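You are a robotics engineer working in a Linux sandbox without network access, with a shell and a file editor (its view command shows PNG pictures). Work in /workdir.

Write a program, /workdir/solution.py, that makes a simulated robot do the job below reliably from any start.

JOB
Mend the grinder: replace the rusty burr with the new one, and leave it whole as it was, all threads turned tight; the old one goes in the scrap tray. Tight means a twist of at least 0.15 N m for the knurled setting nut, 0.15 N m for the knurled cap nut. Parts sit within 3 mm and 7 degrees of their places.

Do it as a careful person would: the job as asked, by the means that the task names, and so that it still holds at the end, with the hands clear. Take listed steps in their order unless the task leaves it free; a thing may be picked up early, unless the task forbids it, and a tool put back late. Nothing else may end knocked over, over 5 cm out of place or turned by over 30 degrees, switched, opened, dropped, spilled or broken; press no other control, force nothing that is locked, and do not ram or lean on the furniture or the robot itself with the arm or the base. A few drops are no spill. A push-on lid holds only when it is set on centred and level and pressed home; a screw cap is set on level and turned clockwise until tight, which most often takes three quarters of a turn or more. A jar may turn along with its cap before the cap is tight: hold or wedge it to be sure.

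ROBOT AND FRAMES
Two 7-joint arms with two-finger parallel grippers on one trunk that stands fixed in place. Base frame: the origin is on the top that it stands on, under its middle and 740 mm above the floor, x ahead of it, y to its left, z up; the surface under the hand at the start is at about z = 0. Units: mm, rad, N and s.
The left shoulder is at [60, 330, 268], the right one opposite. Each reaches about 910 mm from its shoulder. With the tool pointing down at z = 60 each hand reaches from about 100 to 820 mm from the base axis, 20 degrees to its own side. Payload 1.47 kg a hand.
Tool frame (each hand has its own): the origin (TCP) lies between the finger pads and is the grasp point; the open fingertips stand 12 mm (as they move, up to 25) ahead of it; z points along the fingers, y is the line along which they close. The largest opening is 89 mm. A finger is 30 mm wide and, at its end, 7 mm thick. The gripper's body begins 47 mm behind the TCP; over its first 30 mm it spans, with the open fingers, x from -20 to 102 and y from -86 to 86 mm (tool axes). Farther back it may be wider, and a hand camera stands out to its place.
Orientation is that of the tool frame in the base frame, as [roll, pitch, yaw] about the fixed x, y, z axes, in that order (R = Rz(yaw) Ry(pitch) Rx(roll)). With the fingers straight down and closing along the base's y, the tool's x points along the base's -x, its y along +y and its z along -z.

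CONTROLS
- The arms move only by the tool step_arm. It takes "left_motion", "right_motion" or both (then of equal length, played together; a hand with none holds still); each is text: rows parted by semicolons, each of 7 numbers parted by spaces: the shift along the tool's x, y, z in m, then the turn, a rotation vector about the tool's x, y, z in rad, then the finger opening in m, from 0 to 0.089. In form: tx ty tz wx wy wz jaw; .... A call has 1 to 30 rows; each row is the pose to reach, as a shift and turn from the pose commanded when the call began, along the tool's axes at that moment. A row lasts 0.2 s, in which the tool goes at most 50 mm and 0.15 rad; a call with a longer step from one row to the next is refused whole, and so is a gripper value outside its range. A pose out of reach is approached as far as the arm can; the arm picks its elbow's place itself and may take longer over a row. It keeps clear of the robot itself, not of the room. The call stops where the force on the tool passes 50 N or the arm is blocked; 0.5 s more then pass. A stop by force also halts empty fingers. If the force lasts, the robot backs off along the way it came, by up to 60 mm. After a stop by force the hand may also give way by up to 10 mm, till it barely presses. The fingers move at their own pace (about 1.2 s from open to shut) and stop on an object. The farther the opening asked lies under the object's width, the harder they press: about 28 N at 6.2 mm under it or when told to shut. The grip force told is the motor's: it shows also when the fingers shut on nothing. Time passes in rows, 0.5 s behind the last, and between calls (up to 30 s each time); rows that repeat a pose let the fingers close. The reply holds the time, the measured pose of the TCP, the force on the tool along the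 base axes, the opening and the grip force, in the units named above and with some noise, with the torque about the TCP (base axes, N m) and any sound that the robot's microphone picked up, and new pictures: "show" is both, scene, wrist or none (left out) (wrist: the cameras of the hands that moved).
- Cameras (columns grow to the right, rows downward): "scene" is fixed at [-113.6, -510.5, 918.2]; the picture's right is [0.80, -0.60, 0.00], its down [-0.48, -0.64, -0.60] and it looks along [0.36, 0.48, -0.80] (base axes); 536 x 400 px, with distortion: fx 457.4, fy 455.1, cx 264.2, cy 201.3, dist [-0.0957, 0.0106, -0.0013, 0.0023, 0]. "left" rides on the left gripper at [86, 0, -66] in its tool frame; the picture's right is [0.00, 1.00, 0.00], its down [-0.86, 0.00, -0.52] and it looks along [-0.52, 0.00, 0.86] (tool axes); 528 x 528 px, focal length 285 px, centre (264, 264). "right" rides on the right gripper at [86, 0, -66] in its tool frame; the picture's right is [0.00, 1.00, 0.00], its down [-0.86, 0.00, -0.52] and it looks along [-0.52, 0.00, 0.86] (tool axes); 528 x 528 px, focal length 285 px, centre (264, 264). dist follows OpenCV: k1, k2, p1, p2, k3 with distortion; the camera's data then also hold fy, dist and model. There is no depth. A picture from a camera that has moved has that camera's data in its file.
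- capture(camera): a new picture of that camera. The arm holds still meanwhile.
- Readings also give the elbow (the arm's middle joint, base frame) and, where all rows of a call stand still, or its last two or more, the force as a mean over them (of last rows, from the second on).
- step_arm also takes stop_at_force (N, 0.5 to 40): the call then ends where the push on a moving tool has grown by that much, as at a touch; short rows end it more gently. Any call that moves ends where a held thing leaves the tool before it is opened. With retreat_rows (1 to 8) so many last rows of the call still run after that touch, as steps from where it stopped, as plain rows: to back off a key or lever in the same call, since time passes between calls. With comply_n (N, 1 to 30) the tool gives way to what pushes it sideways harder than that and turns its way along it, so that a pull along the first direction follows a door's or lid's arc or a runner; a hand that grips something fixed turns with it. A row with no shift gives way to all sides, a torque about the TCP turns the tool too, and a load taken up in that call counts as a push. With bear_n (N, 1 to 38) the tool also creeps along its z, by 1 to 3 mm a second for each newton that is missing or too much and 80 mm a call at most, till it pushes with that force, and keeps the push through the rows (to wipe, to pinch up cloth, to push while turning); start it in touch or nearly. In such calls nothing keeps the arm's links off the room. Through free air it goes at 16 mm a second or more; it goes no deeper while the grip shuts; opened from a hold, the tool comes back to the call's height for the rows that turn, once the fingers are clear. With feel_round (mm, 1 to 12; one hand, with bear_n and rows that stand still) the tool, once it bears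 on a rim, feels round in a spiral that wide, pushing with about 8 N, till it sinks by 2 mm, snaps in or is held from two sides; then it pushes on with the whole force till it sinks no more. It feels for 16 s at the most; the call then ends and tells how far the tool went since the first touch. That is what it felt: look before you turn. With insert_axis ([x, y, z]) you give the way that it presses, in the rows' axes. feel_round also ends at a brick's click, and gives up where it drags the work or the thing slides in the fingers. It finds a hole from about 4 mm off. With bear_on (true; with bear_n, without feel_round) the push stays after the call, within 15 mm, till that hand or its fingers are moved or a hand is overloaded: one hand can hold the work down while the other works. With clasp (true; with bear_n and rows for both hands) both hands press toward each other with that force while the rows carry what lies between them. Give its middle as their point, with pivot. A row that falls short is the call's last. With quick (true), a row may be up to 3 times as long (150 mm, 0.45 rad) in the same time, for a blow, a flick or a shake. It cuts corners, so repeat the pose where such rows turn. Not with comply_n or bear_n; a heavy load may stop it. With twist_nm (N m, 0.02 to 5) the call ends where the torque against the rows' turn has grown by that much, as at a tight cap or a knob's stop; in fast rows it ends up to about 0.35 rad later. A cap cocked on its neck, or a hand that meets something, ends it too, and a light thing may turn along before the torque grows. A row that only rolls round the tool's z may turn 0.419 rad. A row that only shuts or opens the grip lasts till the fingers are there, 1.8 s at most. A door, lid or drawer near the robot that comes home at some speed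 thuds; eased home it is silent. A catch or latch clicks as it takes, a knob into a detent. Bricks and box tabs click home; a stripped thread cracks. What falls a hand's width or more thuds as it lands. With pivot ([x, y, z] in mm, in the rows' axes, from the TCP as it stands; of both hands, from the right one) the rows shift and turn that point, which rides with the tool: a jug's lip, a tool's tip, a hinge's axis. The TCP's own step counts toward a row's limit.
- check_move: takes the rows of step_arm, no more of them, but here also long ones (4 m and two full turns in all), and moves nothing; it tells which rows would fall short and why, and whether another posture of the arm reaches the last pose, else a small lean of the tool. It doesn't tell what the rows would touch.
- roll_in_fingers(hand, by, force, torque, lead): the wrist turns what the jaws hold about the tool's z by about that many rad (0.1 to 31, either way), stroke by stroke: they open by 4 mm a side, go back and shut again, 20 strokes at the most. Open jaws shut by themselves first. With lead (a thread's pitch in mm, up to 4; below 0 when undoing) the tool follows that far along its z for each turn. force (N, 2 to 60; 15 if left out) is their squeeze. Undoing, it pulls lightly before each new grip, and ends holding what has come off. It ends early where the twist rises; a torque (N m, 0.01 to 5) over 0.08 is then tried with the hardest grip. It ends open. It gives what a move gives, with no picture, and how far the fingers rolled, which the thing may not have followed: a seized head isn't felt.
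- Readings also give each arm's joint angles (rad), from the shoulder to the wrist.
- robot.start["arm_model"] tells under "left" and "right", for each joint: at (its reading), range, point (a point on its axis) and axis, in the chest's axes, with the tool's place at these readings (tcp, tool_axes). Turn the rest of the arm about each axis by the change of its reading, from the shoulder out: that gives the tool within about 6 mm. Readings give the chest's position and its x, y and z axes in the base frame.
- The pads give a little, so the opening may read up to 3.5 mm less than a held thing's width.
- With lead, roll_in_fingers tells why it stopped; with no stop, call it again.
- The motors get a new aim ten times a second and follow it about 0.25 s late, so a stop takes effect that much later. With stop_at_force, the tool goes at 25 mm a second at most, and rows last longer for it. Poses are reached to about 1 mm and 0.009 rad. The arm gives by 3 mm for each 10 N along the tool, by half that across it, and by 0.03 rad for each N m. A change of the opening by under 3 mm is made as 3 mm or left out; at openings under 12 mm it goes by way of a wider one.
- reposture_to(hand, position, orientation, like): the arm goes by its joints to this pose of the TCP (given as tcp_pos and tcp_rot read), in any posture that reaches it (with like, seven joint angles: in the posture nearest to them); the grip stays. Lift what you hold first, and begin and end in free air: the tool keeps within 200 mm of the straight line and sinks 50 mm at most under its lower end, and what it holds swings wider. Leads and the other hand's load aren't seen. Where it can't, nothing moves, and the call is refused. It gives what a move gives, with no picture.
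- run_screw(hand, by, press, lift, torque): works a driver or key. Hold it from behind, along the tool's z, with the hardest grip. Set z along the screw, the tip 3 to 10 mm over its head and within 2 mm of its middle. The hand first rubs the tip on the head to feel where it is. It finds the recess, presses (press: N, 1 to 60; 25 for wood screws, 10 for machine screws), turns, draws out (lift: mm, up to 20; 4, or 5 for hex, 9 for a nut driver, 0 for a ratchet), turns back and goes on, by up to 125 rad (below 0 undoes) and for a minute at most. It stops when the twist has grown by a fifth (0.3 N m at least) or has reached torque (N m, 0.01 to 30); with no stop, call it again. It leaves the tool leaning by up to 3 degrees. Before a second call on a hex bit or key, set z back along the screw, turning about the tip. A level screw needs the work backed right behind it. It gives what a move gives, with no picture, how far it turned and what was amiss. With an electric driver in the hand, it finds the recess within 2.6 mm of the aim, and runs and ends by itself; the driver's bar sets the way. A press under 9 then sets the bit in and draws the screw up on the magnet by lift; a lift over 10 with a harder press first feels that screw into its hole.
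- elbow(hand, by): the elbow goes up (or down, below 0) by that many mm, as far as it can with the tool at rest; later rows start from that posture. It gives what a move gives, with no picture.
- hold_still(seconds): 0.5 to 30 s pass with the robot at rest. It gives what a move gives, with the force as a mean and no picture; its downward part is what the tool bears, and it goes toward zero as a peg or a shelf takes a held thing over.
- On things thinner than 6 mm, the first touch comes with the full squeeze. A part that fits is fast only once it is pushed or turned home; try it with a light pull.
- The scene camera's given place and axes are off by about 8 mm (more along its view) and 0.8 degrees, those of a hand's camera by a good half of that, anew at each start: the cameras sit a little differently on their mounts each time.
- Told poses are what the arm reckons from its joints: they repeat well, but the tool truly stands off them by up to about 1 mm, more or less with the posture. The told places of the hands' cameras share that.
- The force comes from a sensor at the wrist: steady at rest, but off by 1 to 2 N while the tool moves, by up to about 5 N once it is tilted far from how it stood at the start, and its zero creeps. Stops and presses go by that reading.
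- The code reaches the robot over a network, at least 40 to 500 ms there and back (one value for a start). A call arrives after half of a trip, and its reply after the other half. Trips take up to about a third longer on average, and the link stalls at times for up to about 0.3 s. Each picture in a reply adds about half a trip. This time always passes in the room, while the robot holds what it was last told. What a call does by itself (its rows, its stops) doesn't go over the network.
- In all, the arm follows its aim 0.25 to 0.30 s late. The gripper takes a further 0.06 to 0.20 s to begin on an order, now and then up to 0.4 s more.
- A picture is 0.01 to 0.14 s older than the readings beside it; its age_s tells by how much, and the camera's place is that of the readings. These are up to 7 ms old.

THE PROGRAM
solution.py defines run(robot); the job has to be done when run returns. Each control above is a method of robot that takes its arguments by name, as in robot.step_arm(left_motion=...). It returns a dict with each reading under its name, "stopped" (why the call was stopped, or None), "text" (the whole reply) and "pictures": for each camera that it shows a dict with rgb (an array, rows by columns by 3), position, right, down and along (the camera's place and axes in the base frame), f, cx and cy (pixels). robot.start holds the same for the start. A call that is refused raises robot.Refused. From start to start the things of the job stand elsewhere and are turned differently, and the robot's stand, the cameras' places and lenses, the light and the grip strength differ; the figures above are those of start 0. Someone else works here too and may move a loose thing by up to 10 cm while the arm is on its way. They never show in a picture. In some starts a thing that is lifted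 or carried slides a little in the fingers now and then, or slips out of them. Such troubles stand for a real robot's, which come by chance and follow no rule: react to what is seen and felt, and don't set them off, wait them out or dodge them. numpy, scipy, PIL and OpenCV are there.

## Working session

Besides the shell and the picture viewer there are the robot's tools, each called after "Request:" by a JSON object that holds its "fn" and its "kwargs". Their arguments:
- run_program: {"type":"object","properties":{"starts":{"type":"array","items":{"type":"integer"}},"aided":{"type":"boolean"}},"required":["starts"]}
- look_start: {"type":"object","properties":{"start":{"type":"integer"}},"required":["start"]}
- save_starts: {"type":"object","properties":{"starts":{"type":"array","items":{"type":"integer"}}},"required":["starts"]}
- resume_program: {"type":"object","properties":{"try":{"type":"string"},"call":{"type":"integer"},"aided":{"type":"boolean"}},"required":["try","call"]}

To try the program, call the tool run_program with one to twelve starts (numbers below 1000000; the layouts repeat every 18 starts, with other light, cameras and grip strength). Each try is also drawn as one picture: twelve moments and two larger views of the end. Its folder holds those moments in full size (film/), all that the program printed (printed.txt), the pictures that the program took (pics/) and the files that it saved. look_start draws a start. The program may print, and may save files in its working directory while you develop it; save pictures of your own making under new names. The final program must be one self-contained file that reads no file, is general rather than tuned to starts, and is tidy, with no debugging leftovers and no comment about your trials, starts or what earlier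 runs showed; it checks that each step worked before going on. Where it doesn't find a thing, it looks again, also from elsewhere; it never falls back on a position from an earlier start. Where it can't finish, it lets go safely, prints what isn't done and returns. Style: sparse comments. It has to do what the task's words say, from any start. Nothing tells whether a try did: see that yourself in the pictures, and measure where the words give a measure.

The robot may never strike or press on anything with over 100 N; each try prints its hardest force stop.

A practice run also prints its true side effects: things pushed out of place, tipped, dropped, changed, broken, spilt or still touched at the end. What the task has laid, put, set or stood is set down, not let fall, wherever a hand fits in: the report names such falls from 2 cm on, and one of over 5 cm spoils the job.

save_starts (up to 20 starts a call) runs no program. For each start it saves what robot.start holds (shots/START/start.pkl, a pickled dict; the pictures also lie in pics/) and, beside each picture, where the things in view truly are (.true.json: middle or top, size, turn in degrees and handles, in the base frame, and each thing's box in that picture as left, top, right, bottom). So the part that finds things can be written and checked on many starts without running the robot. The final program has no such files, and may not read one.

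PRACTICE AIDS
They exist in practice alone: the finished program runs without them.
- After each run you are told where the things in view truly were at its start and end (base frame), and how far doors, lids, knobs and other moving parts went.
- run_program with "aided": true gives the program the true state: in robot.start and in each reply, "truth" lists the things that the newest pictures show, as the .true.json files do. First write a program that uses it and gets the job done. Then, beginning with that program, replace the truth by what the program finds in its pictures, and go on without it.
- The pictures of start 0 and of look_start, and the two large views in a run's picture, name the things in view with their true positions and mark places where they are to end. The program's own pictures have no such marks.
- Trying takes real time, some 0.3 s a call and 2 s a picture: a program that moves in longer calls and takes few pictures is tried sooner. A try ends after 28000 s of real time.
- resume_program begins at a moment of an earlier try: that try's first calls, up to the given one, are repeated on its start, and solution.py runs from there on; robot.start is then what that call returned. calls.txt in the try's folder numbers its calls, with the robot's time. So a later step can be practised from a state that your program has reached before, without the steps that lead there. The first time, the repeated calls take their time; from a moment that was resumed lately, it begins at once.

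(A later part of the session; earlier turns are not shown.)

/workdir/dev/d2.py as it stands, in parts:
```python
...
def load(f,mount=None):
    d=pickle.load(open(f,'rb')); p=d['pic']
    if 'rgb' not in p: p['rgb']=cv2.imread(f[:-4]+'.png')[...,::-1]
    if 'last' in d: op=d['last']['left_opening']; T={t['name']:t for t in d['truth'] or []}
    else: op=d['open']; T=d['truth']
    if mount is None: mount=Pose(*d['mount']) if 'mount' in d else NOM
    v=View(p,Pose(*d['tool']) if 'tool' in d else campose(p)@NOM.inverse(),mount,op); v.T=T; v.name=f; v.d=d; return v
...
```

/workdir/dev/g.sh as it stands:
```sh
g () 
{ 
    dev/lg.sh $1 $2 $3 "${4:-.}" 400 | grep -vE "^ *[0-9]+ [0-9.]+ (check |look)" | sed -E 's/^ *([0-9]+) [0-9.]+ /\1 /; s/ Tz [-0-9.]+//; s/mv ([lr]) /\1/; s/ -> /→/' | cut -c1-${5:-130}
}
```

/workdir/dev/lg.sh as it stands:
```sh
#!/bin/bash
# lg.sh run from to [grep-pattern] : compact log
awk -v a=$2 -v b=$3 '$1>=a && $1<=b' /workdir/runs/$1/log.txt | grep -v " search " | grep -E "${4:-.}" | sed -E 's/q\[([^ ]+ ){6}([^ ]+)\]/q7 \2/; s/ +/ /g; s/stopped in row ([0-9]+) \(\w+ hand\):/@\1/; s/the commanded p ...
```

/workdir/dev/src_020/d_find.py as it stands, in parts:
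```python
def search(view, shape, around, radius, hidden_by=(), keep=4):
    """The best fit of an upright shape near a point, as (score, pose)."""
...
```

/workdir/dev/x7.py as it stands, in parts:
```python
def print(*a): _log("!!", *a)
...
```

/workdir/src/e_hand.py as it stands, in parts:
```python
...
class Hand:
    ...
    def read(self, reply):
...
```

View /workdir/v/a.png

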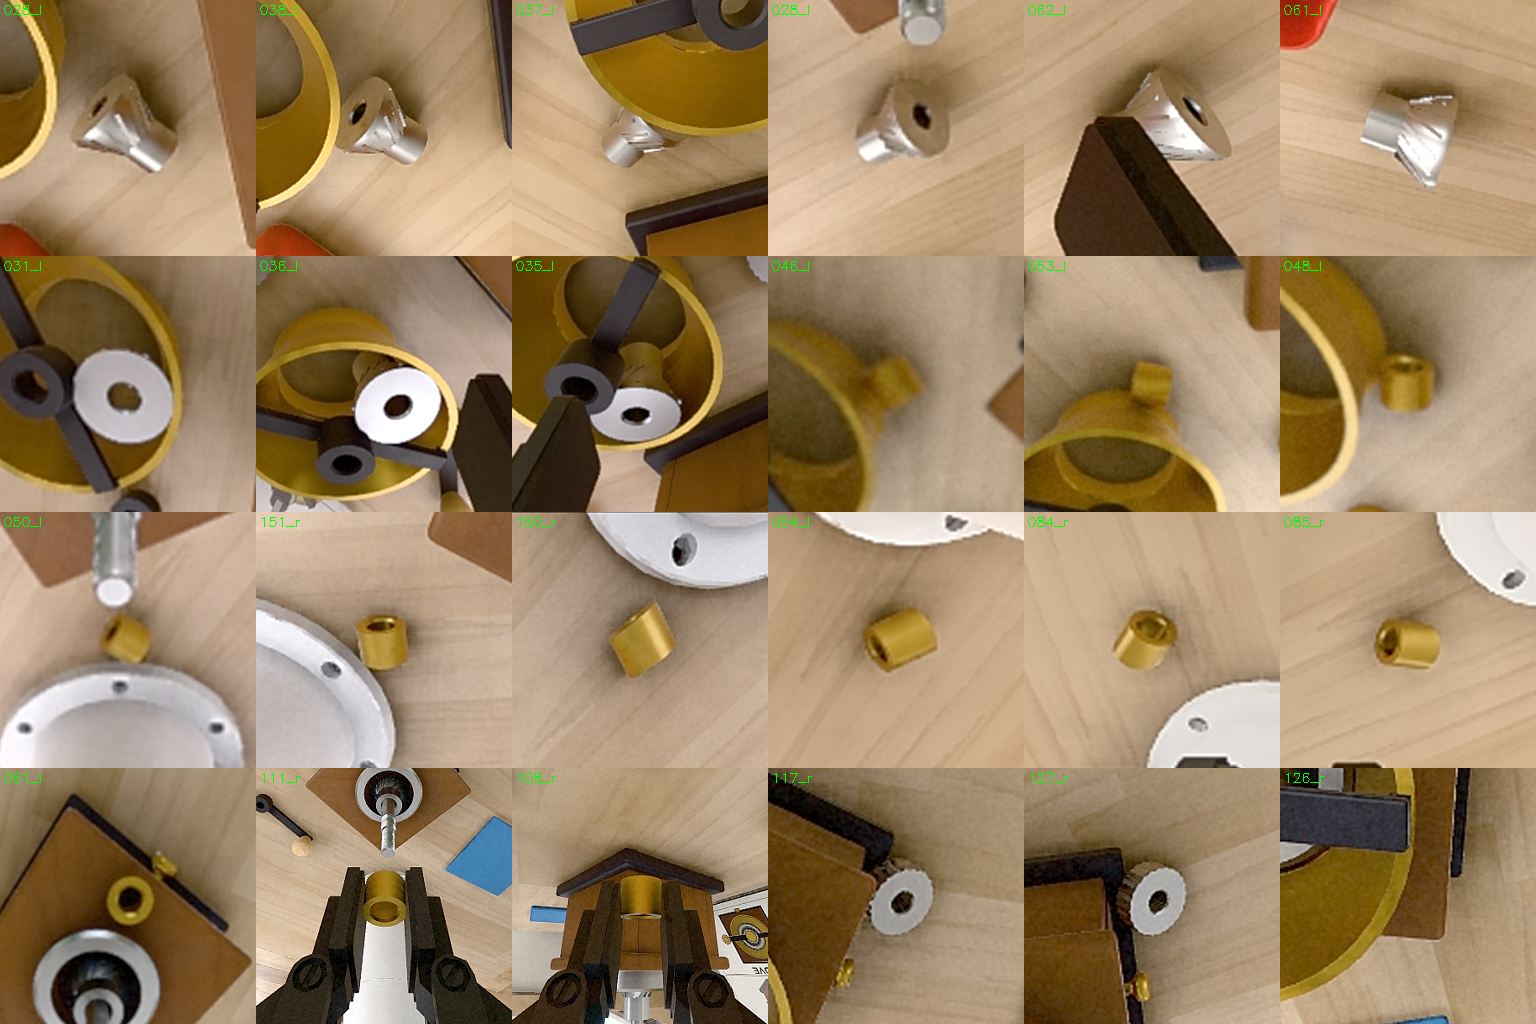

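```bash
cd /workdir && python3 - <<'EOF'
import re,glob,numpy as np,collections
for d in sorted(glob.glob('runs/021_start*')):
    L=open(d+'/log.txt').read().split('\n')
    for i,l in enumerate(L):
        m=re.search(r'== (pick_up|lift_off|stand_up) (.*)',l)
        if m: last=m[1]
        if 'has left the' in l and '!!' in l:
            mv=[x for x in L[:i] if ' mv ' in x][-1]; nx=[x for x in L[i:] if re.search('inspect .* True',x)]
            print(d[5:],l.split('!! the ')[1][:12],last,re.search(r'-> (\[.*?\])',mv)[1],re.search(r't[\d.]+ mid \[.*?\]',nx[0])[0] if nx else '')
S=collections.defaultdict(list)
for d in sorted(glob.glob('runs/02[05]_start*')+glob.glob('runs/018_start*')):
    L=open(d+'/log.txt').read().split('\n')
    for i,l in enumerate(L):
        m=re.search(r'guesses n429 ([\d.]+) \[\s*(\S+)\s+(\S+?)\s*\] t(\d+)',l)
        if m:
            name=re.search(r'inspect (.*?) (True|False)',L[i+1])[1]; t=re.search(r'TRUE\[\[([-\d.]+), ([-\d.]+)',l)
            ok=bool(t) and np.hypot(float(m[2])-float(t[1]),float(m[3])-float(t[2]))<(45 if name=='crank' else 6)
            S[name,ok].append(round(float(m[1])*100))
for k in sorted(S): v=sorted(S[k]); print(k,len(v),v[:14] if k[1] else v[-14:])
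EOF
```

```text
021_start26 spacer sleev pick_up [251.2, -179.1, 223.7] t0.0 mid [ 202.2 -198.5    0. ]
021_start28 hopper has l lift_off [149.6, -80.4, 284.0] t0.0 mid [163.8 -79.3   0. ]
021_start28 new burr has pick_up [358.2, 117.7, 142.8] t0.0 mid [320.2 -34.2   0. ]
021_start28 cap nut has  pick_up [311.0, -39.4, 44.9] t0.0 mid [314.  -36.4   0. ]
021_start31 new burr has pick_up [205.0, -181.6, 66.9] t0.0 mid [ 214.7 -178.     6. ]
021_start31 crank has le pick_up [131.0, -39.9, 42.7] t0.0 mid [132.3 -39.3   0. ]
021_start33 setting nut  pick_up [189.7, 20.3, 183.9] t0.0 mid [200.1  45.8   0. ]Traceback (most recent call last):
  File "<stdin>", line 16, in <module>
TypeError: 'NoneType' object is not subscriptable
```

```bash
cd /workdir && python3 - <<'EOF'
import re,glob,numpy as np,collections
S=collections.defaultdict(list)
for d in sorted(glob.glob('runs/02[05]_start*')+glob.glob('runs/018_start*')):
    L=open(d+'/log.txt').read().split('\n')
    for i,l in enumerate(L):
        m=re.search(r'guesses n429 ([\d.]+) \[\s*(\S+)\s+(\S+?)\s*\] t(\d+)',l)
        n=m and [x for x in (re.search(r'inspect (.*?) (True|False)',k) for k in L[i+1:i+5]) if x]
        if n:
            name=n[0][1]; t=re.search(r'TRUE\[\[([-\d.]+), ([-\d.]+)',l)
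            ok=bool(t) and np.hypot(float(m[2])-float(t[1]),float(m[3])-float(t[2]))<(45 if name=='crank' else 6)
            S[name,ok].append(round(float(m[1])*100))
for k in sorted(S): v=sorted(S[k]); print(k,len(v),v[:14] if k[1] else v[-14:])
EOF
source dev/g.sh; g 021_start28 250 258 "mv|==|!!" 140; for s in 3 8 13 16 17; do grep -B2 -E "!! .*(50 N|blocked|met some|refused)" runs/025_start$s/log.txt | grep -E "mv|==" | grep -E "stopped|touch" | sed -E 's/q\[.*\] F/F/' | cut -c1-230 | sed "s/^/s$s/" | head -6; done
```

```text
('cap nut', np.False_) 1 [77]
('cap nut', np.True_) 29 [78, 80, 80, 80, 80, 80, 82, 82, 83, 83, 83, 83, 84, 85]
('crank', np.False_) 58 [46, 47, 47, 47, 47, 47, 48, 48, 48, 49, 49, 49, 50, 56]
('crank', np.True_) 67 [27, 28, 36, 36, 38, 39, 41, 49, 54, 56, 63, 63, 64, 64]
('hopper', np.False_) 108 [27, 28, 30, 30, 32, 33, 33, 34, 38, 58, 65, 71, 76, 83]
('hopper', np.True_) 72 [46, 46, 51, 52, 53, 53, 54, 55, 55, 55, 55, 56, 56, 56]
('new burr', False) 147 [67, 68, 69, 72, 74, 74, 75, 75, 76, 76, 76, 77, 80, 82]
('new burr', np.True_) 47 [32, 38, 45, 46, 46, 47, 49, 52, 52, 52, 53, 53, 54, 54]
('rusty burr', False) 88 [82, 82, 82, 82, 82, 82, 82, 83, 83, 83, 83, 84, 85, 87]
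('rusty burr', np.True_) 12 [58, 66, 71, 72, 73, 75, 77, 81, 84, 85, 89, 89]
('setting nut', np.False_) 19 [18, 20, 20, 23, 26, 27, 28, 35, 36, 39, 40, 43, 45, 63]
('setting nut', np.True_) 25 [44, 51, 61, 71, 73, 74, 74, 74, 75, 76, 76, 77, 77, 78]
('spacer sleeve', np.False_) 138 [50, 50, 50, 52, 53, 53, 53, 55, 65, 67, 68, 73, 75, 77]
('spacer sleeve', np.True_) 49 [40, 42, 49, 50, 63, 63, 64, 65, 66, 67, 67, 67, 68, 68]
250 l2 [-6.4 0. -13.6] 0.00→[303.6,-230.5,65.8] q7 -1.04 F [0.1 0.2 -1.2] o 20.4 
250 == slip_on new burr
252 l20 [-183.1 270.3 -118.2] -1.17→[349.7,60.2,251] q7 -0.63 F [0.3 0. -1.5] o 19.6 
253 l4 [-52.7 -6.9 24.8] -0.23→[358.2,117.3,250.7] q7 -0.55 F [0.1 -0.1 -1.5] o 19.6 
255 l4 [8.4 0.3 19.1] 0.00→[358.2,118.2,229.3] q7 -0.53 F [0.3 -0.2 -1.7] o 19.6 
256 l20 [25.5 -0. 54.3] 0.00→[358.6,118,170] q7 -0.47 F [0.2 -0.2 -1.4] o 19.6 
257 l17 [21.7 0.1 46.2] 0.00→[358.2,117.7,142.8] q7 -0.44 F [0.2 0. 0.3] o 9.2 @11 the held thing left the tool; 
257 !! the new burr has left the left hand
257 == back_off 
258 l3 [0. 0. 0.] 0.00→[358.2,117.7,142.7] q7 -0.44 F [0.2 -0. -0.5] o 45.2 
s13 300  631.3    mv r 10 [13.3 -0.1 43. ] -0.00 -> [212.2, 202.9, 37.9] F [ 0.5 -0.5  0. ] Tz -0.03 o 0.0 stopped in row 10 (right hand): touch
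s13 730 1090.6    mv l 10 [ 199.2 -209.  -107.8] -0.00 -> [302.0, 41.0, 323.0] F [0.1 0.6 0.3] Tz 0.0 o 88.3 stopped in row 10 (left hand): the arm was blocked; the commanded pose is now the measured one
s131071 1266.7    mv l 10 [ 199.6 -213.2 -107.6] -0.00 -> [301.9, 38.8, 324.7] F [-0.7 -0.1 -0.3] Tz 0.0 o 88.3 stopped in row 10 (left hand): the arm was blocked; the commanded pose is now the measured one
s131409 1489.5    mv l 20 [ 0.1  0.1 97.1] -0.00 -> [408.3, 327.6, 193.3] F [-0.9 -0.2  0.6] Tz -0.02 o 88.8 stopped in row 10 (left hand): touch
s17 842 1179.7    mv l 20 [412.9 558.1  27. ] -1.77 -> [281.3, 409.9, 382.7] F [ 0.7 -0.5 -0.3] Tz 0.01 o 88.4 stopped in row 3 (left hand): the arm was blocked (hand on something outside); the commanded pose is now the measured one
s17 930 1232.2    mv l 20 [ 63.3 706.4  91.4] -1.03 -> [303.5, 409.7, 382.1] F [ 0.8 -0.2 -0.3] Tz 0.01 o 88.4 stopped in row 4 (left hand): the force on the tool passed its limit at 50 N (the readings are from after the stop); the c
s17 933 1234.2    mv l 19 [ 60.5 634.8 100.6] 1.09 -> [303.1, 406.9, 381.4] F [ 0.6 -0.3 -0.8] Tz 0.0 o 88.4 stopped in row 3 (left hand): the arm was blocked; the commanded pose is now the measured one
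s171406 1603.5    mv l 13 [100.8 362.1 149.7] 1.17 -> [331.8, 418.4, 365.9] F [ 0.8 -0.5 -0.5] Tz -0.02 o 43.6 stopped in row 4 (left hand): the arm was blocked (hand on something outside); the commanded pose is now the measured one
s171410 1607.5    mv l 13 [101.9 358.4 147. ] 1.16 -> [330.9, 415.7, 362.9] F [ 0.7 -0.3 -0.5] Tz -0.02 o 43.6 stopped in row 4 (left hand): the arm was blocked (hand on something outside); the commanded pose is now the measured one
s171414 1611.6    mv l 12 [102.7 354.9 145.2] 1.15 -> [330.3, 412.7, 360.7] F [ 0.3 -0.2 -0.4] Tz -0.01 o 43.6 stopped in row 3 (left hand): the arm was blocked (hand on something outside); the commanded pose is now the measured one
```

```bash
cd /workdir && grep -E "^ *(83[6-9]|84[0-3]|92[5-9]|930) " runs/025_start17/log.txt | grep -v check | cut -c1-150; for s in 3 8 16; do grep -E "50 N|passed its" runs/025_start$s/log.txt | cut -c1-200; done; python3 - <<'EOF'
import pickle,numpy as np
from scipy.spatial.transform import Rotation as R
np.set_printoptions(suppress=True,precision=0)
s=pickle.load(open('/workdir/shots/0/start.pkl','rb')); m=s['arm_model']['left']
import re
def fk(q):
    P=np.array(m['point']+[m['tcp']],float); A=np.array(m['axis'],float)
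    for i in range(7):
        r=R.from_rotvec(A[i]*(q[i]-m['at'][i])); P[i+1:]=r.apply(P[i+1:]-P[i])+P[i]
        if i<6: A[i+1:]=r.apply(A[i+1:])
    return P+[0,0,268]
for l in open('/workdir/runs/025_start17/log.txt'):
    if ' mv l' in l and ('blocked' in l or '50 N' in l):
        q=np.array(re.search(r'q\[(.*?)\]',l)[1].split(),float); print(l[:5],q.round(1).tolist(),fk(q)[[3,4,6,7]].round().tolist())
EOF
```

```text
 836 1164.5 inspect spacer sleeve False [ 258.4 -262.6    0. ] y0.0 t0.0 mid [ 258.4 -262.6    0. ] TRUE[[257.0, -263.0] y29.0 t0 z[80.0, 96.0]]
 836 1164.5 == inspect spacer sleeve
 837 1174.0 elbow right [-0.377, -0.653, -0.12, 2.108, -0.075, 1.679, -0.476] 
 838 1175.0    mv r 2 [0.1 0.1 0.8] -0.01 -> [289.8, -479.9, 399.8] q[-0.38 -0.65 -0.12 2.11 -0.07 1.68 -0.47] F [0.8 0.5 0. ] Tz -0.02 o 88.8 
 839 1177.2 reposture_to right [0.895, -1.091, -0.623, 2.039, -0.609, 2.018, 0.284] 
 840 1178.5 elbow left [-1.843, 1.012, 2.461, 2.019, -0.579, 2.279, 0.024] stopped (left hand): the arm was blocked; the commanded pose is now the mea
 841 1178.5 roomiest left n28 [ 257.6 -262.1  165.9] tw 2.4 lean -0.0
 842 1179.7    mv l 20 [412.9 558.1  27. ] -1.77 -> [281.3, 409.9, 382.7] q[-1.84 1.00 2.46 2.03 -0.57 2.27 0.04] F [ 0.7 -0.5 -0.3] Tz 0.01 o 88.4 st
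 842 1179.7 !! the left arm stopped in row 3 (left hand): the arm was blocked (hand on something outside); the commanded pose is now the measured one
 842 1179.7 == back_off 
 843 1180.6    mv l 1 [0. 0. 0.] 0.00 -> [281.3, 409.9, 382.8] q[-1.84 1.00 2.46 2.03 -0.57 2.27 0.04] F [ 0.6 -0.6 -0.5] Tz 0.01 o 88.4 
 843 1180.6 == put_on spacer sleeve
 843 1180.6 == locate spacer sleeve
 925 1225.1 elbow right [-0.051, -0.773, 0.227, 2.819, 0.18, 1.096, 0.442] 
 926 1227.7    mv r 10 [  63.1  186.7 -224.6] -0.41 -> [288.4, -480.8, 399.8] q[-0.09 -0.69 -0.29 2.11 -0.19 1.70 -0.34] F [ 0.7  0.3 -0.3] Tz -0.02 o
 927 1229.6 reposture_to right [0.901, -1.094, -0.623, 2.04, -0.613, 2.019, 0.281] 
 928 1230.8 elbow left [-1.883, 1.018, 2.431, 1.981, -0.625, 2.197, 0.384] stopped (left hand): the arm was blocked (hand on something outside); the c
 929 1230.8 roomiest left n7 [ 218.4 -262.6  234. ] tw 2.2 lean -0.0
 930 1232.2    mv l 20 [ 63.3 706.4  91.4] -1.03 -> [303.5, 409.7, 382.1] q[-1.90 1.01 2.45 2.02 -0.57 2.15 0.47] F [ 0.8 -0.2 -0.3] Tz 0.01 o 88.4 st
 930 1232.2 !! the left arm stopped in row 4 (left hand): the force on the tool passed its limit at 50 N (the readings are from after the stop); the c
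 930 1232.2 == back_off 
 666  968.1 reposture_to left [-1.354, 1.262, 2.407, 1.89, -0.888, 2.538, 0.782] stopped (left hand): the force on the tool passed its limit at 50 N (the readings are from after the stop); the command
 778 1063.8 reposture_to left [-1.41, 1.133, 2.337, 1.946, -0.735, 2.47, 0.744] stopped (left hand): the force on the tool passed its limit at 50 N (the readings are from after the stop); the commande
 727 1001.0 reposture_to left [-1.623, 1.234, 2.459, 1.97, -0.81, 2.381, 0.614] stopped (left hand): the force on the tool passed its limit at 50 N (the readings are from after the stop); the commande
 543  876.1 reposture_to left [-1.4, 1.056, 2.351, 1.854, -0.719, 2.412, 0.695] stopped (left hand): the force on the tool passed its limit at 50 N (the readings are from after the stop); the commande
 842  [-1.8, 1.0, 2.5, 2.0, -0.6, 2.3, 0.0] [[32.0, 555.0, 461.0], [296.0, 408.0, 639.0], [324.0, 381.0, 522.0], [282.0, 409.0, 381.0]]
 930  [-1.9, 1.0, 2.4, 2.0, -0.6, 2.2, 0.5] [[18.0, 555.0, 458.0], [292.0, 430.0, 639.0], [334.0, 396.0, 528.0], [304.0, 409.0, 382.0]]
 933  [-1.9, 1.0, 2.4, 2.0, -0.6, 2.2, 0.5] [[18.0, 555.0, 458.0], [292.0, 430.0, 639.0], [334.0, 396.0, 528.0], [304.0, 409.0, 382.0]]
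1406  [-2.8, 0.4, 2.7, 2.0, -0.2, 1.9, -0.2] [[-4.0, 379.0, 555.0], [337.0, 425.0, 623.0], [379.0, 426.0, 507.0], [332.0, 419.0, 365.0]]
1410  [-2.8, 0.4, 2.6, 2.0, -0.2, 1.8, -0.2] [[-11.0, 384.0, 552.0], [331.0, 425.0, 619.0], [375.0, 424.0, 504.0], [330.0, 415.0, 361.0]]
1414  [-2.7, 0.5, 2.6, 2.0, -0.2, 1.8, -0.2] [[-14.0, 390.0, 550.0], [329.0, 424.0, 618.0], [374.0, 421.0, 503.0], [331.0, 413.0, 360.0]]
1418  [-2.7, 0.5, 2.6, 2.0, -0.2, 1.8, -0.2] [[-20.0, 396.0, 547.0], [322.0, 425.0, 617.0], [369.0, 421.0, 503.0], [329.0, 412.0, 359.0]]
1449  [-2.9, 0.4, 2.8, 2.0, -0.2, 1.8, -0.2] [[-16.0, 371.0, 553.0], [321.0, 418.0, 640.0], [370.0, 432.0, 527.0], [332.0, 440.0, 383.0]]
1452  [-2.8, 0.5, 2.7, 2.0, -0.2, 1.8, -0.2] [[-25.0, 378.0, 549.0], [312.0, 418.0, 641.0], [362.0, 429.0, 529.0], [327.0, 435.0, 383.0]]
1455  [-2.8, 0.5, 2.7, 2.0, -0.3, 1.8, -0.2] [[-27.0, 382.0, 548.0], [312.0, 417.0, 635.0], [361.0, 427.0, 523.0], [324.0, 434.0, 378.0]]
1458  [-2.8, 0.5, 2.7, 2.0, -0.3, 1.8, -0.2] [[-31.0, 386.0, 546.0], [307.0, 418.0, 635.0], [358.0, 426.0, 523.0], [322.0, 431.0, 378.0]]
1853  [-0.6, -0.2, 0.8, 2.1, -0.5, 2.5, -0.2] [[61.0, 283.0, 562.0], [402.0, 219.0, 512.0], [353.0, 303.0, 436.0], [228.0, 380.0, 411.0]]
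1856  [-0.6, -0.2, 0.9, 2.1, -0.5, 2.5, -0.2] [[59.0, 281.0, 562.0], [395.0, 192.0, 517.0], [353.0, 275.0, 436.0], [232.0, 359.0, 406.0]]
1859  [-0.6, -0.2, 0.8, 2.1, -0.5, 2.4, -0.2] [[54.0, 279.0, 561.0], [394.0, 201.0, 519.0], [352.0, 283.0, 436.0], [232.0, 364.0, 401.0]]
1862  [-0.6, -0.2, 0.8, 2.1, -0.5, 2.4, -0.2] [[49.0, 277.0, 561.0], [390.0, 203.0, 521.0], [352.0, 285.0, 437.0], [234.0, 368.0, 399.0]]
1865  [-0.6, -0.3, 0.8, 2.1, -0.5, 2.4, -0.2] [[44.0, 275.0, 560.0], [386.0, 205.0, 523.0], [351.0, 287.0, 438.0], [234.0, 370.0, 395.0]]
1868  [-0.4, -0.2, 0.6, 2.1, -0.5, 2.4, -0.2] [[47.0, 293.0, 563.0], [386.0, 213.0, 522.0], [350.0, 291.0, 434.0], [233.0, 373.0, 390.0]]
1871  [-0.4, -0.2, 0.6, 2.1, -0.5, 2.4, -0.2] [[44.0, 292.0, 563.0], [384.0, 212.0, 525.0], [350.0, 290.0, 436.0], [234.0, 373.0, 390.0]]
1874  [-0.4, -0.2, 0.6, 2.1, -0.5, 2.4, -0.2] [[41.0, 292.0, 563.0], [382.0, 216.0, 525.0], [349.0, 293.0, 435.0], [234.0, 376.0, 387.0]]
1877  [-0.4, -0.3, 0.6, 2.1, -0.5, 2.3, -0.2] [[39.0, 291.0, 562.0], [380.0, 219.0, 524.0], [349.0, 296.0, 434.0], [234.0, 379.0, 384.0]]
```

```bash
cd /workdir; ls; ls src dev; wc -l src/*; cat dev/build.sh
```

```text
__pycache__
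dev
pics
runs
shots
solution.py
src
start0
v
dev:
build.sh
d2.py
data.py
dims.json
drops.py
ed.py
g.sh
geo.py
lg.sh
lib0.py
lib1.py
lib2.py
m0.pkl
mont.py
shapes.py
slips.py
src_011
src_012
src_018
src_020
t1.py
t10.py
t11.py
t12.py
t13.py
t14.py
t2.py
t3.py
t4.py
t5.py
t6.py
t7.py
t8.py
t9.py
tq.py
ups.py
x1.py
x2.py
x3.py
x4.py
x5.py
x6.py
x7.py
x8.py
x9.py

src:
a_geo.py
b_parts.py
c_view.py
d_find.py
e_hand.py
f_job.py
z_debug.py
  201 src/a_geo.py
   85 src/b_parts.py
  132 src/c_view.py
  150 src/d_find.py
  302 src/e_hand.py
  778 src/f_job.py
   72 src/z_debug.py
 1720 total
#!/bin/bash
cd /workdir
python3 - "$@" <<'P'
import glob,sys
fs=sorted(glob.glob('src/[a-y]_*.py'))+([] if 'final' in sys.argv else ['src/z_debug.py'])+[a for a in sys.argv[1:] if a.endswith('.py')]
open('solution.py','w').write('\n\n\n'.join(open(f).read().strip('\n') for f in fs)+'\n')
P
python3 -m py_compile solution.py && wc -l solution.py
```

```bash
cd /workdir; cat src/a_geo.py src/b_parts.py src/c_view.py
```

```text
import math
from collections import namedtuple
from contextlib import suppress
from dataclasses import dataclass, replace
from itertools import product

import cv2
import numpy as np
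from scipy.optimize import least_squares
from scipy.spatial.transform import Rotation

PI = math.pi
UP = np.array([0.0, 0.0, 1.0])


def wrap(angle, period=2 * PI):
    return (angle + period / 2) % period - period / 2


def turn(vector):
    return Rotation.from_rotvec(vector).as_matrix()


def rot_z(angle):
    return turn([0, 0, angle])


def rot_y(angle):
    return turn([0, angle, 0])


def at(xy, z):
    return np.array([xy[0], xy[1], z], float)


def flat_distance(a, b):
    return math.hypot(a[0] - b[0], a[1] - b[1])


class Pose(namedtuple("Pose", "p R")):
    """A frame: its origin p (mm) and its axes R."""

    def __matmul__(self, other):
        return Pose(self.p + self.R @ other.p, self.R @ other.R)

    def inverse(self):
        return Pose(-self.R.T @ self.p, self.R.T)

    def place(self, points):
        return np.asarray(points, float) @ self.R.T + self.p

    def local(self, points):
        return (np.asarray(points, float) - self.p) @ self.R

    def nudged(self, by):
        return Pose(self.p + by[:3], turn(by[3:]) @ self.R)

    @property
    def yaw(self):
        return math.atan2(self.R[1, 0], self.R[0, 0])

    @property
    def tilt(self):
        return math.acos(np.clip(self.R[2, 2], -1, 1))


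def upright(p, yaw=0.0):
    return Pose(np.array(p, float), rot_z(yaw))


def facing(heading, lean=0.0):
    """Tool axes with the fingers down and the camera toward the heading; a lean lowers the camera's side."""
    return rot_z(heading) @ rot_y(lean) @ np.diag([1.0, -1.0, -1.0])


ORIGIN = upright([0, 0, 0])


# ---------------------------------------------------------------- shapes

class Lathe:
    """A solid of revolution: a closed (radius, height) outline, outside going up."""

    def __init__(self, outline):
        self.outline = np.array(outline, float)
        mask = np.zeros((int(self.outline[:, 1].max() * 4) + 8, int(self.outline[:, 0].max() * 4) + 8), np.uint8)
        cv2.fillPoly(mask, [np.round(self.outline * 4 + [0, 3]).astype(np.int32)], 1)
        self.mask = cv2.erode(mask, np.ones((5, 5), np.uint8)) > 0

    def contains(self, q):
        row = np.clip(q[..., 2] * 4 + 3.5, 0, self.mask.shape[0] - 1).astype(int)
        col = np.minimum(np.hypot(q[..., 0], q[..., 1]) * 4 + 0.5, self.mask.shape[1] - 1).astype(int)
        return self.mask[row, col]

    def cloud(self, spacing):
        for a, b in zip(self.outline, np.roll(self.outline, -1, 0)):
            for r, z in np.linspace(a, b, int(np.linalg.norm(b - a) / spacing) + 1, endpoint=False):
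                t = np.linspace(0, 2 * PI, int(2 * PI * r / spacing) + 1, endpoint=False)
                yield np.c_[r * np.cos(t), r * np.sin(t), z + 0 * t]

    def edges(self, eye, spacing):
        reach, bearing = math.hypot(eye[0], eye[1]) + 1e-6, math.atan2(eye[1], eye[0])
        sides = np.roll(self.outline, -1, 0) - self.outline
        normals = sides[:, ::-1] * [1, -1] / np.linalg.norm(sides, axis=1)[:, None]
        for i, (r, z) in enumerate(self.outline):
            if r > 0:
                a = np.linspace(0, 2 * PI, max(16, int(2 * PI * r / spacing)), endpoint=False)
                before, after = (n[0] * (reach * np.cos(a - bearing) - r) + n[1] * (eye[2] - z) > 0
                                 for n in (normals[i - 1], normals[i]))
                a = a[(before | after) if normals[i - 1] @ normals[i] < 0.6 else (before != after)]
                yield np.c_[r * np.cos(a), r * np.sin(a), z + 0 * a], np.c_[-np.sin(a), np.cos(a), 0 * a]
            if normals[i, 0] > 0.05:
                c = (r - normals[i, 1] * (eye[2] - z) / normals[i, 0]) / reach
                n = max(1, round(np.linalg.norm(sides[i]) / spacing))
                line = self.outline[i] + np.outer((np.arange(n) + 0.5) / n, sides[i])
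                for a in (bearing + math.acos(c), bearing - math.acos(c)) if abs(c) < 1 else ():
                    spoke = np.array([[math.cos(a), math.sin(a), 0], UP])
                    yield line @ spoke, np.tile(sides[i] @ spoke / np.linalg.norm(sides[i]), (n, 1))


class Block:
    def __init__(self, low, high):
        self.low, self.high = np.array(low, float), np.array(high, float)

    def contains(self, points):
        return np.all((points > self.low + 0.5) & (points < self.high - 0.5), axis=-1)

    def cloud(self, spacing):
        axes = [np.linspace(a, b, int((b - a) / spacing) + 2) for a, b in zip(self.low, self.high)]
        grid = np.stack(np.meshgrid(*axes), -1).reshape(-1, 3)
        yield grid[((grid == self.low) | (grid == self.high)).any(axis=1)]

    def corners(self):
        return np.array([[x, y, z] for x in (self.low[0], self.high[0])
                         for y in (self.low[1], self.high[1]) for z in (self.low[2], self.high[2])])

    def edges(self, eye, spacing):
        for k in range(3):
            n = int((self.high[k] - self.low[k]) / spacing / 1.5)
            line = np.outer((np.arange(n) + 0.5) / max(n, 1), np.eye(3)[k] * (self.high - self.low))
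            for corner in self.corners():
                fronts = np.where(corner == self.low, eye < corner, eye > corner)
                if corner[k] == self.low[k] and np.delete(fronts, k).any():
                    yield corner + line, np.tile(np.eye(3)[k], (n, 1))


class Placed:
    def __init__(self, solid, pose):
        self.solid, self.pose = solid, pose

    def contains(self, points):
        return self.solid.contains(self.pose.local(points))

    def cloud(self, spacing):
        return map(self.pose.place, self.solid.cloud(spacing))

    def edges(self, eye, spacing):
        for points, tangents in self.solid.edges(self.pose.local(eye), spacing):
            yield self.pose.place(points), tangents @ self.pose.R.T


def cloud(solids, spacing=4.0):
    """Points on the surfaces of the solids."""
    return np.vstack([points for solid in solids for points in solid.cloud(spacing)])


def visible_edges(solids, eye, spacing=2.0, hidden_by=()):
    """Points and tangents of the edges and outlines that an eye sees, in the solids' frame."""
    found = [e for solid in solids for e in solid.edges(eye, spacing)]
    points, tangents = (np.vstack(x) for x in zip(*found))
    rays = eye - points
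    rays /= np.linalg.norm(rays, axis=1)[:, None]
    steps = np.r_[0, np.arange(1, 16, 1.0), np.arange(16, 130, 2.0)]
    probes = points[:, None] + rays[:, None] * steps[:, None]
    clear = ~np.any([s.contains(probes).any(axis=1) for s in (*solids, *hidden_by)], axis=0)
    return points[clear], tangents[clear]


def square(half, z0, z1):
    return Block([-half, -half, z0], [half, half, z1])


def tube(inner, outer, z0, z1):
    return Lathe([(inner, z0), (outer, z0), (outer, z1), (inner, z1)])


def fingertip(opening):
    """How far the fingertips stand ahead of the TCP."""
    return math.sqrt(55 ** 2 - (opening / 2 - 8.9) ** 2) - 29.5


def finger_blocks(opening):
    """The fingers and their links in the tool frame, padded outward."""
    tip, gap = fingertip(opening), opening / 2
    blocks = []
    for inner, outer, half, z0, z1 in ((gap - 0.3, gap + 8.5, 16, tip - 20, tip + 1),
                                       (gap - 0.3, gap + 13, 16, tip - 45, tip - 12),
                                       (gap - 0.3, gap + 25, 19, tip - 62, tip - 36),
                                       (min(gap, 12), gap + 48, 19, -50, tip - 52)):
        blocks += [Block([-half, inner, z0], [half, outer, z1]), Block([-half, -outer, z0], [half, -inner, z1])]
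    return blocks
# ---------------------------------------------------------------- the grinder and its parts

@dataclass(eq=False)
class Shape:
    core: list                  # solids round the z axis
    extras: tuple = ()
    period: float = 0.0         # the turn after which it looks the same; 0 if it is round
    rests: tuple = ()           # the turns by which it can lie fallen over
    waists: tuple = ()          # the places, with their widths, where it can be taken then
    girth: float = 45.0         # and with which opening
    ends_alike: bool = False

    @property
    def solids(self):
        return [*self.core, *self.extras]


BOX = Shape([tube(21.7, 28.6, 80, 93.5),
             Lathe([(0, 80), (5.1, 80), (5.1, 155.7), (4.2, 156.5), (4.2, 179.6), (2.9, 181), (0, 181)])],
            (square(59.7, 0, 9), square(55.7, 72, 80)), PI / 2)
BOX_WALLS = [square(51, 0, 80)]
BOX_TOP, SHAFT_TOP, CLEAR_HEIGHT = 80.0, 181.0, 206.0
TRAY_FLOOR, MAT_TOP = 4.0, 6.0
TRAY = [Block([-65, -55, 0], [65, 55, TRAY_FLOOR])] + [Block(low, high) for s in (-63, 63) for low, high in (
    ([s - 2, -55, 0], [s + 2, 55, 26]), ([-65, s * 53 / 63 - 2, 0], [65, s * 53 / 63 + 2, 26]))]
MAT = [square(55, 0, MAT_TOP)]

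SIDE, OVER = (0, PI / 2, 0), (0, PI, 0)
BURR = Shape([Lathe([(5.5, 0), (18.1, 0), (10.9, 20), (10.8, 34), (6.5, 34), (5.5, 32.5)])],
             rests=((0, 1.8, 0), OVER), waists=[((0, 0, 35.5), 21.5), ((0, 0, 0), 36)], girth=52)
SLEEVE = Shape([tube(6.4, 9.5, 0, 16)], rests=(SIDE,), waists=[((0, 0, 8), 19)], girth=38, ends_alike=True)
HOPPER = Shape([Lathe([(30, 0), (34, 0), (34, 13.5), (50, 50), (46.6, 50), (30, 13.5)]), tube(6.4, 11.8, 50, 67)],
               (Block([-48.7, -5, 50], [48.7, 5, 54.6]),), PI, ((0, 1.26, 0), (0, 2.75, 0), OVER),
               [((0, 0, 2), 68), ((0, 0, 65), 24)], 89)
SETTING_NUT = Shape([tube(5.8, 16, 0, 11)], rests=(SIDE,), waists=[((0, 0, 5.5), 32)], girth=50, ends_alike=True)
KNOB = Lathe([(0, 4), (5.5, 4), (12.3, 23.5), (10.7, 31.6), (6.6, 35), (0, 35)])
CRANK = Shape([tube(4.8, 11, 0, 12)], (Block([10, -6, 0.5], [77, 6, 4.2]), Placed(KNOB, upright([72, 0, 0]))),
              2 * PI, ((1.28, 0, 0), (-1.28, 0, 0)), [((72, 0, 25), 24)])
CAP_NUT = Shape([Lathe([(4.8, 0), (13.1, 0), (13.1, 13), (11.5, 16), (8, 18.7), (3.5, 19.7), (0, 20), (0, 13), (4.8, 13)])],
                rests=(SIDE, OVER), waists=[((0, 0, 7), 26)])


@dataclass(eq=False)
class Part:
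    name: str
    shape: Shape
    seat: float             # height of its foot in the whole grinder
    radius: float
    width: float            # between the fingers
    tip: float              # height of the fingertips over its foot
    lean: float = 0.0       # of the tool, so that the shaft passes the palm
    pitch: float = 0.0
    drag: float = 0.0       # the turn by which the nut above takes it along
    yaw: float = 0.0        # as it stands on the grinder
    home_yaw: float = None  # as it stood there at first
    pose: Pose = None       # where it was last seen loose
    lost: bool = False

    def __post_init__(self):
        self.solids = self.shape.solids
        self.points = cloud(self.solids)
        self.middle = cloud(self.shape.core)[:, 2].max() / 2 * UP
        self.thread = 6 * self.pitch

    @property
    def seated(self):
        return upright(self.seat * UP, self.yaw)


def grinder_parts():
    return [Part("rusty burr", BURR, 80, 18, 21.5, 22, lean=0.44),
            Part("spacer sleeve", SLEEVE, 114, 9.5, 19, 2.5),
            Part("hopper", HOPPER, 80, 50, 24, 52),
            Part("setting nut", SETTING_NUT, 147, 16, 32, 1.8, pitch=1.5),
            Part("crank", CRANK, 158, 11, 22, 2.0, drag=0.13),
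            Part("cap nut", CAP_NUT, 170, 13, 26, 2.0, pitch=1.25)]


def stack(parts):
    """The round solids of the grinder with these parts on it."""
    return BOX.core + [Placed(solid, part.seated) for part in parts for solid in part.shape.core]


def assembly(parts):
    return BOX.solids + [Placed(solid, part.seated) for part in parts for solid in part.solids]
# ---------------------------------------------------------------- pictures

class View:
    """A hand camera's picture, with the poses of the camera and the tool."""

    def __init__(self, picture, tool, mount, opening):
        self.rgb = np.asarray(picture["rgb"], np.float32)
        self.f, self.centre = picture["f"], np.array([picture["cx"], picture["cy"]]) - 0.5
        self.tool, self.opening = tool, opening
        tone = np.sqrt(self.rgb / max(np.percentile(self.rgb[:300].mean(axis=2), 70), 20.0) + 0.01)
        self.tone = cv2.GaussianBlur(tone, (0, 0), 0.8)
        self.fields = {}
        self.frame = np.zeros(self.rgb.shape[:2], np.uint8)
        self.frame[3:470, 3:-3] = 1
        self.set_mount(mount)

    def set_mount(self, mount):
        self.camera = self.tool @ mount
        self.open = self.frame.copy()
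        for block in finger_blocks(self.opening):
            hull = cv2.convexHull(np.round(self.project(self.tool.place(block.corners()))).astype(np.int32))
            cv2.fillConvexPoly(self.open, hull, 0)

    def project(self, points, camera=None):
        q = (camera or self.camera).local(points)
        return q[..., :2] / np.maximum(q[..., 2:], 1.0) * self.f + self.centre

    def on_level(self, pixels, z):
        pixels = np.asarray(pixels, float)
        rays = np.concatenate([(pixels - self.centre) / self.f, np.ones_like(pixels[..., :1])], -1) @ self.camera.R.T
        return self.camera.p + rays * (z - self.camera.p[2]) / np.minimum(rays[..., 2:], -1e-3)

    def sample(self, image, pixels):
        h, w = image.shape[:2]
        return image[np.clip(pixels[..., 1] + 0.5, 0, h - 1).astype(int), np.clip(pixels[..., 0] + 0.5, 0, w - 1).astype(int)]

    def shows(self, points):
        return self.sample(self.open, self.project(points)) > 0

    def coloured(self, colour):
        """A mask of the red, blue or wood coloured pixels."""
        r, g, b = np.log(cv2.blur(self.rgb, (3, 3)) + 4).transpose(2, 0, 1)
        warm, yellow = r - g, g - b
        if colour == "red":
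            return ((warm > 0.75) & ((yellow < 0.5 * warm) | (warm > 1.4))).astype(np.uint8)
        if colour == "blue":
            return (b - r > 0.5).astype(np.uint8)
        rough = (abs(warm - 0.22) < 0.14) & (abs(yellow - 0.3) < 0.2) & (self.open > 0)
        warm, yellow, g = (x - np.median(x[rough]) for x in (warm, yellow, g))
        other = (abs(warm - 0.03) > 0.11) | (abs(yellow - 0.06) > 0.2) | (g < -0.9) | (warm + yellow < -0.17)
        return 1 - cv2.morphologyEx(other.astype(np.uint8), cv2.MORPH_CLOSE, np.ones((5, 5), np.uint8))

    def field(self, blur):
        """Edge direction at each pixel as a doubled angle; near unit length on a clear edge."""
        if blur not in self.fields:
            smooth = cv2.GaussianBlur(self.tone, (0, 0), blur)
            gx, gy = (cv2.Sobel(smooth, cv2.CV_32F, *d) / 8 for d in ((1, 0), (0, 1)))
            xx, yy, xy = (gx * gx).sum(2), (gy * gy).sum(2), (gx * gy).sum(2)
            floor = (0.035 / math.hypot(blur, 1.2)) ** 2
            self.fields[blur] = ((xx - yy + 2j * xy) / (xx + yy + floor)).astype(np.complex64)
        return self.fields[blur]

    def edges(self, solids, pose, spacing=2.0, hidden_by=()):
        """The visible edge points in the solids' frame, their pixels and their normals in the picture."""
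        points, tangents = visible_edges(solids, pose.local(self.camera.p), spacing, hidden_by)
        pixels = self.project(pose.place(points))
        along = self.project(pose.place(points + 0.2 * tangents)) - pixels
        normals = along[:, ::-1] * [1, -1] / (np.linalg.norm(along, axis=1)[:, None] + 1e-9)
        return points, pixels, normals

    def agreement(self, pixels, normals, blur=0.5):
        """How well the picture's edges run as the given ones do, from about 0 to 1."""
        wanted = (normals[:, 0] - 1j * normals[:, 1]) ** 2
        seen = self.sample(self.open, pixels)
        total = ((self.sample(self.field(blur), pixels) * wanted).real * seen).sum(-1)
        return total / np.maximum(seen.sum(-1), 0.6 * len(normals) + 1e-9)

    def score(self, solids, pose, hidden_by=()):
        return float(self.agreement(*self.edges(solids, pose, 1.5, hidden_by)[1:]))

    def scan(self, solids, pose, shifts, blur=0.5, spacing=2.5, hidden_by=()):
        """The score of the solids at each of many shifts from a pose."""
        points, _, normals = self.edges(solids, pose, spacing, hidden_by)
        placed = pose.place(points)
        return np.concatenate([self.agreement(self.project(placed + part[:, None]), normals, blur)
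                               for part in np.array_split(shifts, 1 + len(shifts) // 1500)])

    def match(self, solids, pose, reach, hidden_by=()):
        """For each edge point, the nearest strong edge across it in the picture."""
        points, pixels, normals = self.edges(solids, pose, 1.5, hidden_by)
        steps = np.arange(-reach - 1.5, reach + 1.6, 0.5)
        line = (pixels[:, None] + normals[:, None] * steps[:, None]).astype(np.float32)
        if not len(line):
            return points, pixels, normals, np.zeros(0)
        tones = cv2.remap(self.tone, line[..., 0], line[..., 1], cv2.INTER_CUBIC) ** 2
        slope = np.linalg.norm(tones[:, 2:] - tones[:, :-2], axis=2)
        a, b, c = slope[:, :-2], slope[:, 1:-1], slope[:, 2:]
        steps = steps[2:-2]
        merit = np.where((b >= a) & (b > c), np.sqrt(b) * np.exp(-0.5 * (steps / reach) ** 2), 0)
        rows, best = np.arange(len(b)), merit.argmax(axis=1)
        a, b, c = a[rows, best], b[rows, best], c[rows, best]
        offset = steps[best] + 0.25 * (a - c) / np.minimum(a - 2 * b + c, -1e-9)
        good = (merit[rows, best] > 0) & self.sample(self.open, line).all(axis=1)
        pixels = pixels + normals * np.clip(offset, -reach, reach)[:, None]
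        return points[good], pixels[good], normals[good], (b / np.hypot(b, 0.04))[good] ** 2


def misfit(view, matches, pose, camera=None, tolerance=0.6):
    points, pixels, normals, weights = matches
    r = ((view.project(pose.place(points), camera) - pixels) * normals).sum(axis=1)
    return weights * np.sign(r) * np.sqrt(np.log1p((r / tolerance) ** 2)) * tolerance / 0.6


def refine(views, solids, pose, freedom, frame=ORIGIN, hidden_by=()):
    """Fit a pose to the pictures; freedom tells how far it may shift and turn along the frame's axes."""
    start, freedom, x = frame.inverse() @ pose, np.array(freedom, float), np.zeros(6)
    for reach in (3.0, 2.0, 1.5):
        matches = [v.match(solids, pose, reach, hidden_by) for v in views]

        def residuals(x):
            trial = frame @ start.nudged(x * freedom)
            return np.concatenate([x] + [misfit(v, m, trial) for v, m in zip(views, matches)])

        x = least_squares(residuals, x, method="lm", max_nfev=80).x
        pose = frame @ start.nudged(x * freedom)
    return pose


def disc_of_shifts(radius, step):
    g = np.arange(-int(radius / step), int(radius / step) + 1) * float(step)
    shifts = np.array([[x, y, 0] for x in g for y in g])
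    return shifts[np.linalg.norm(shifts, axis=1) <= radius]
```

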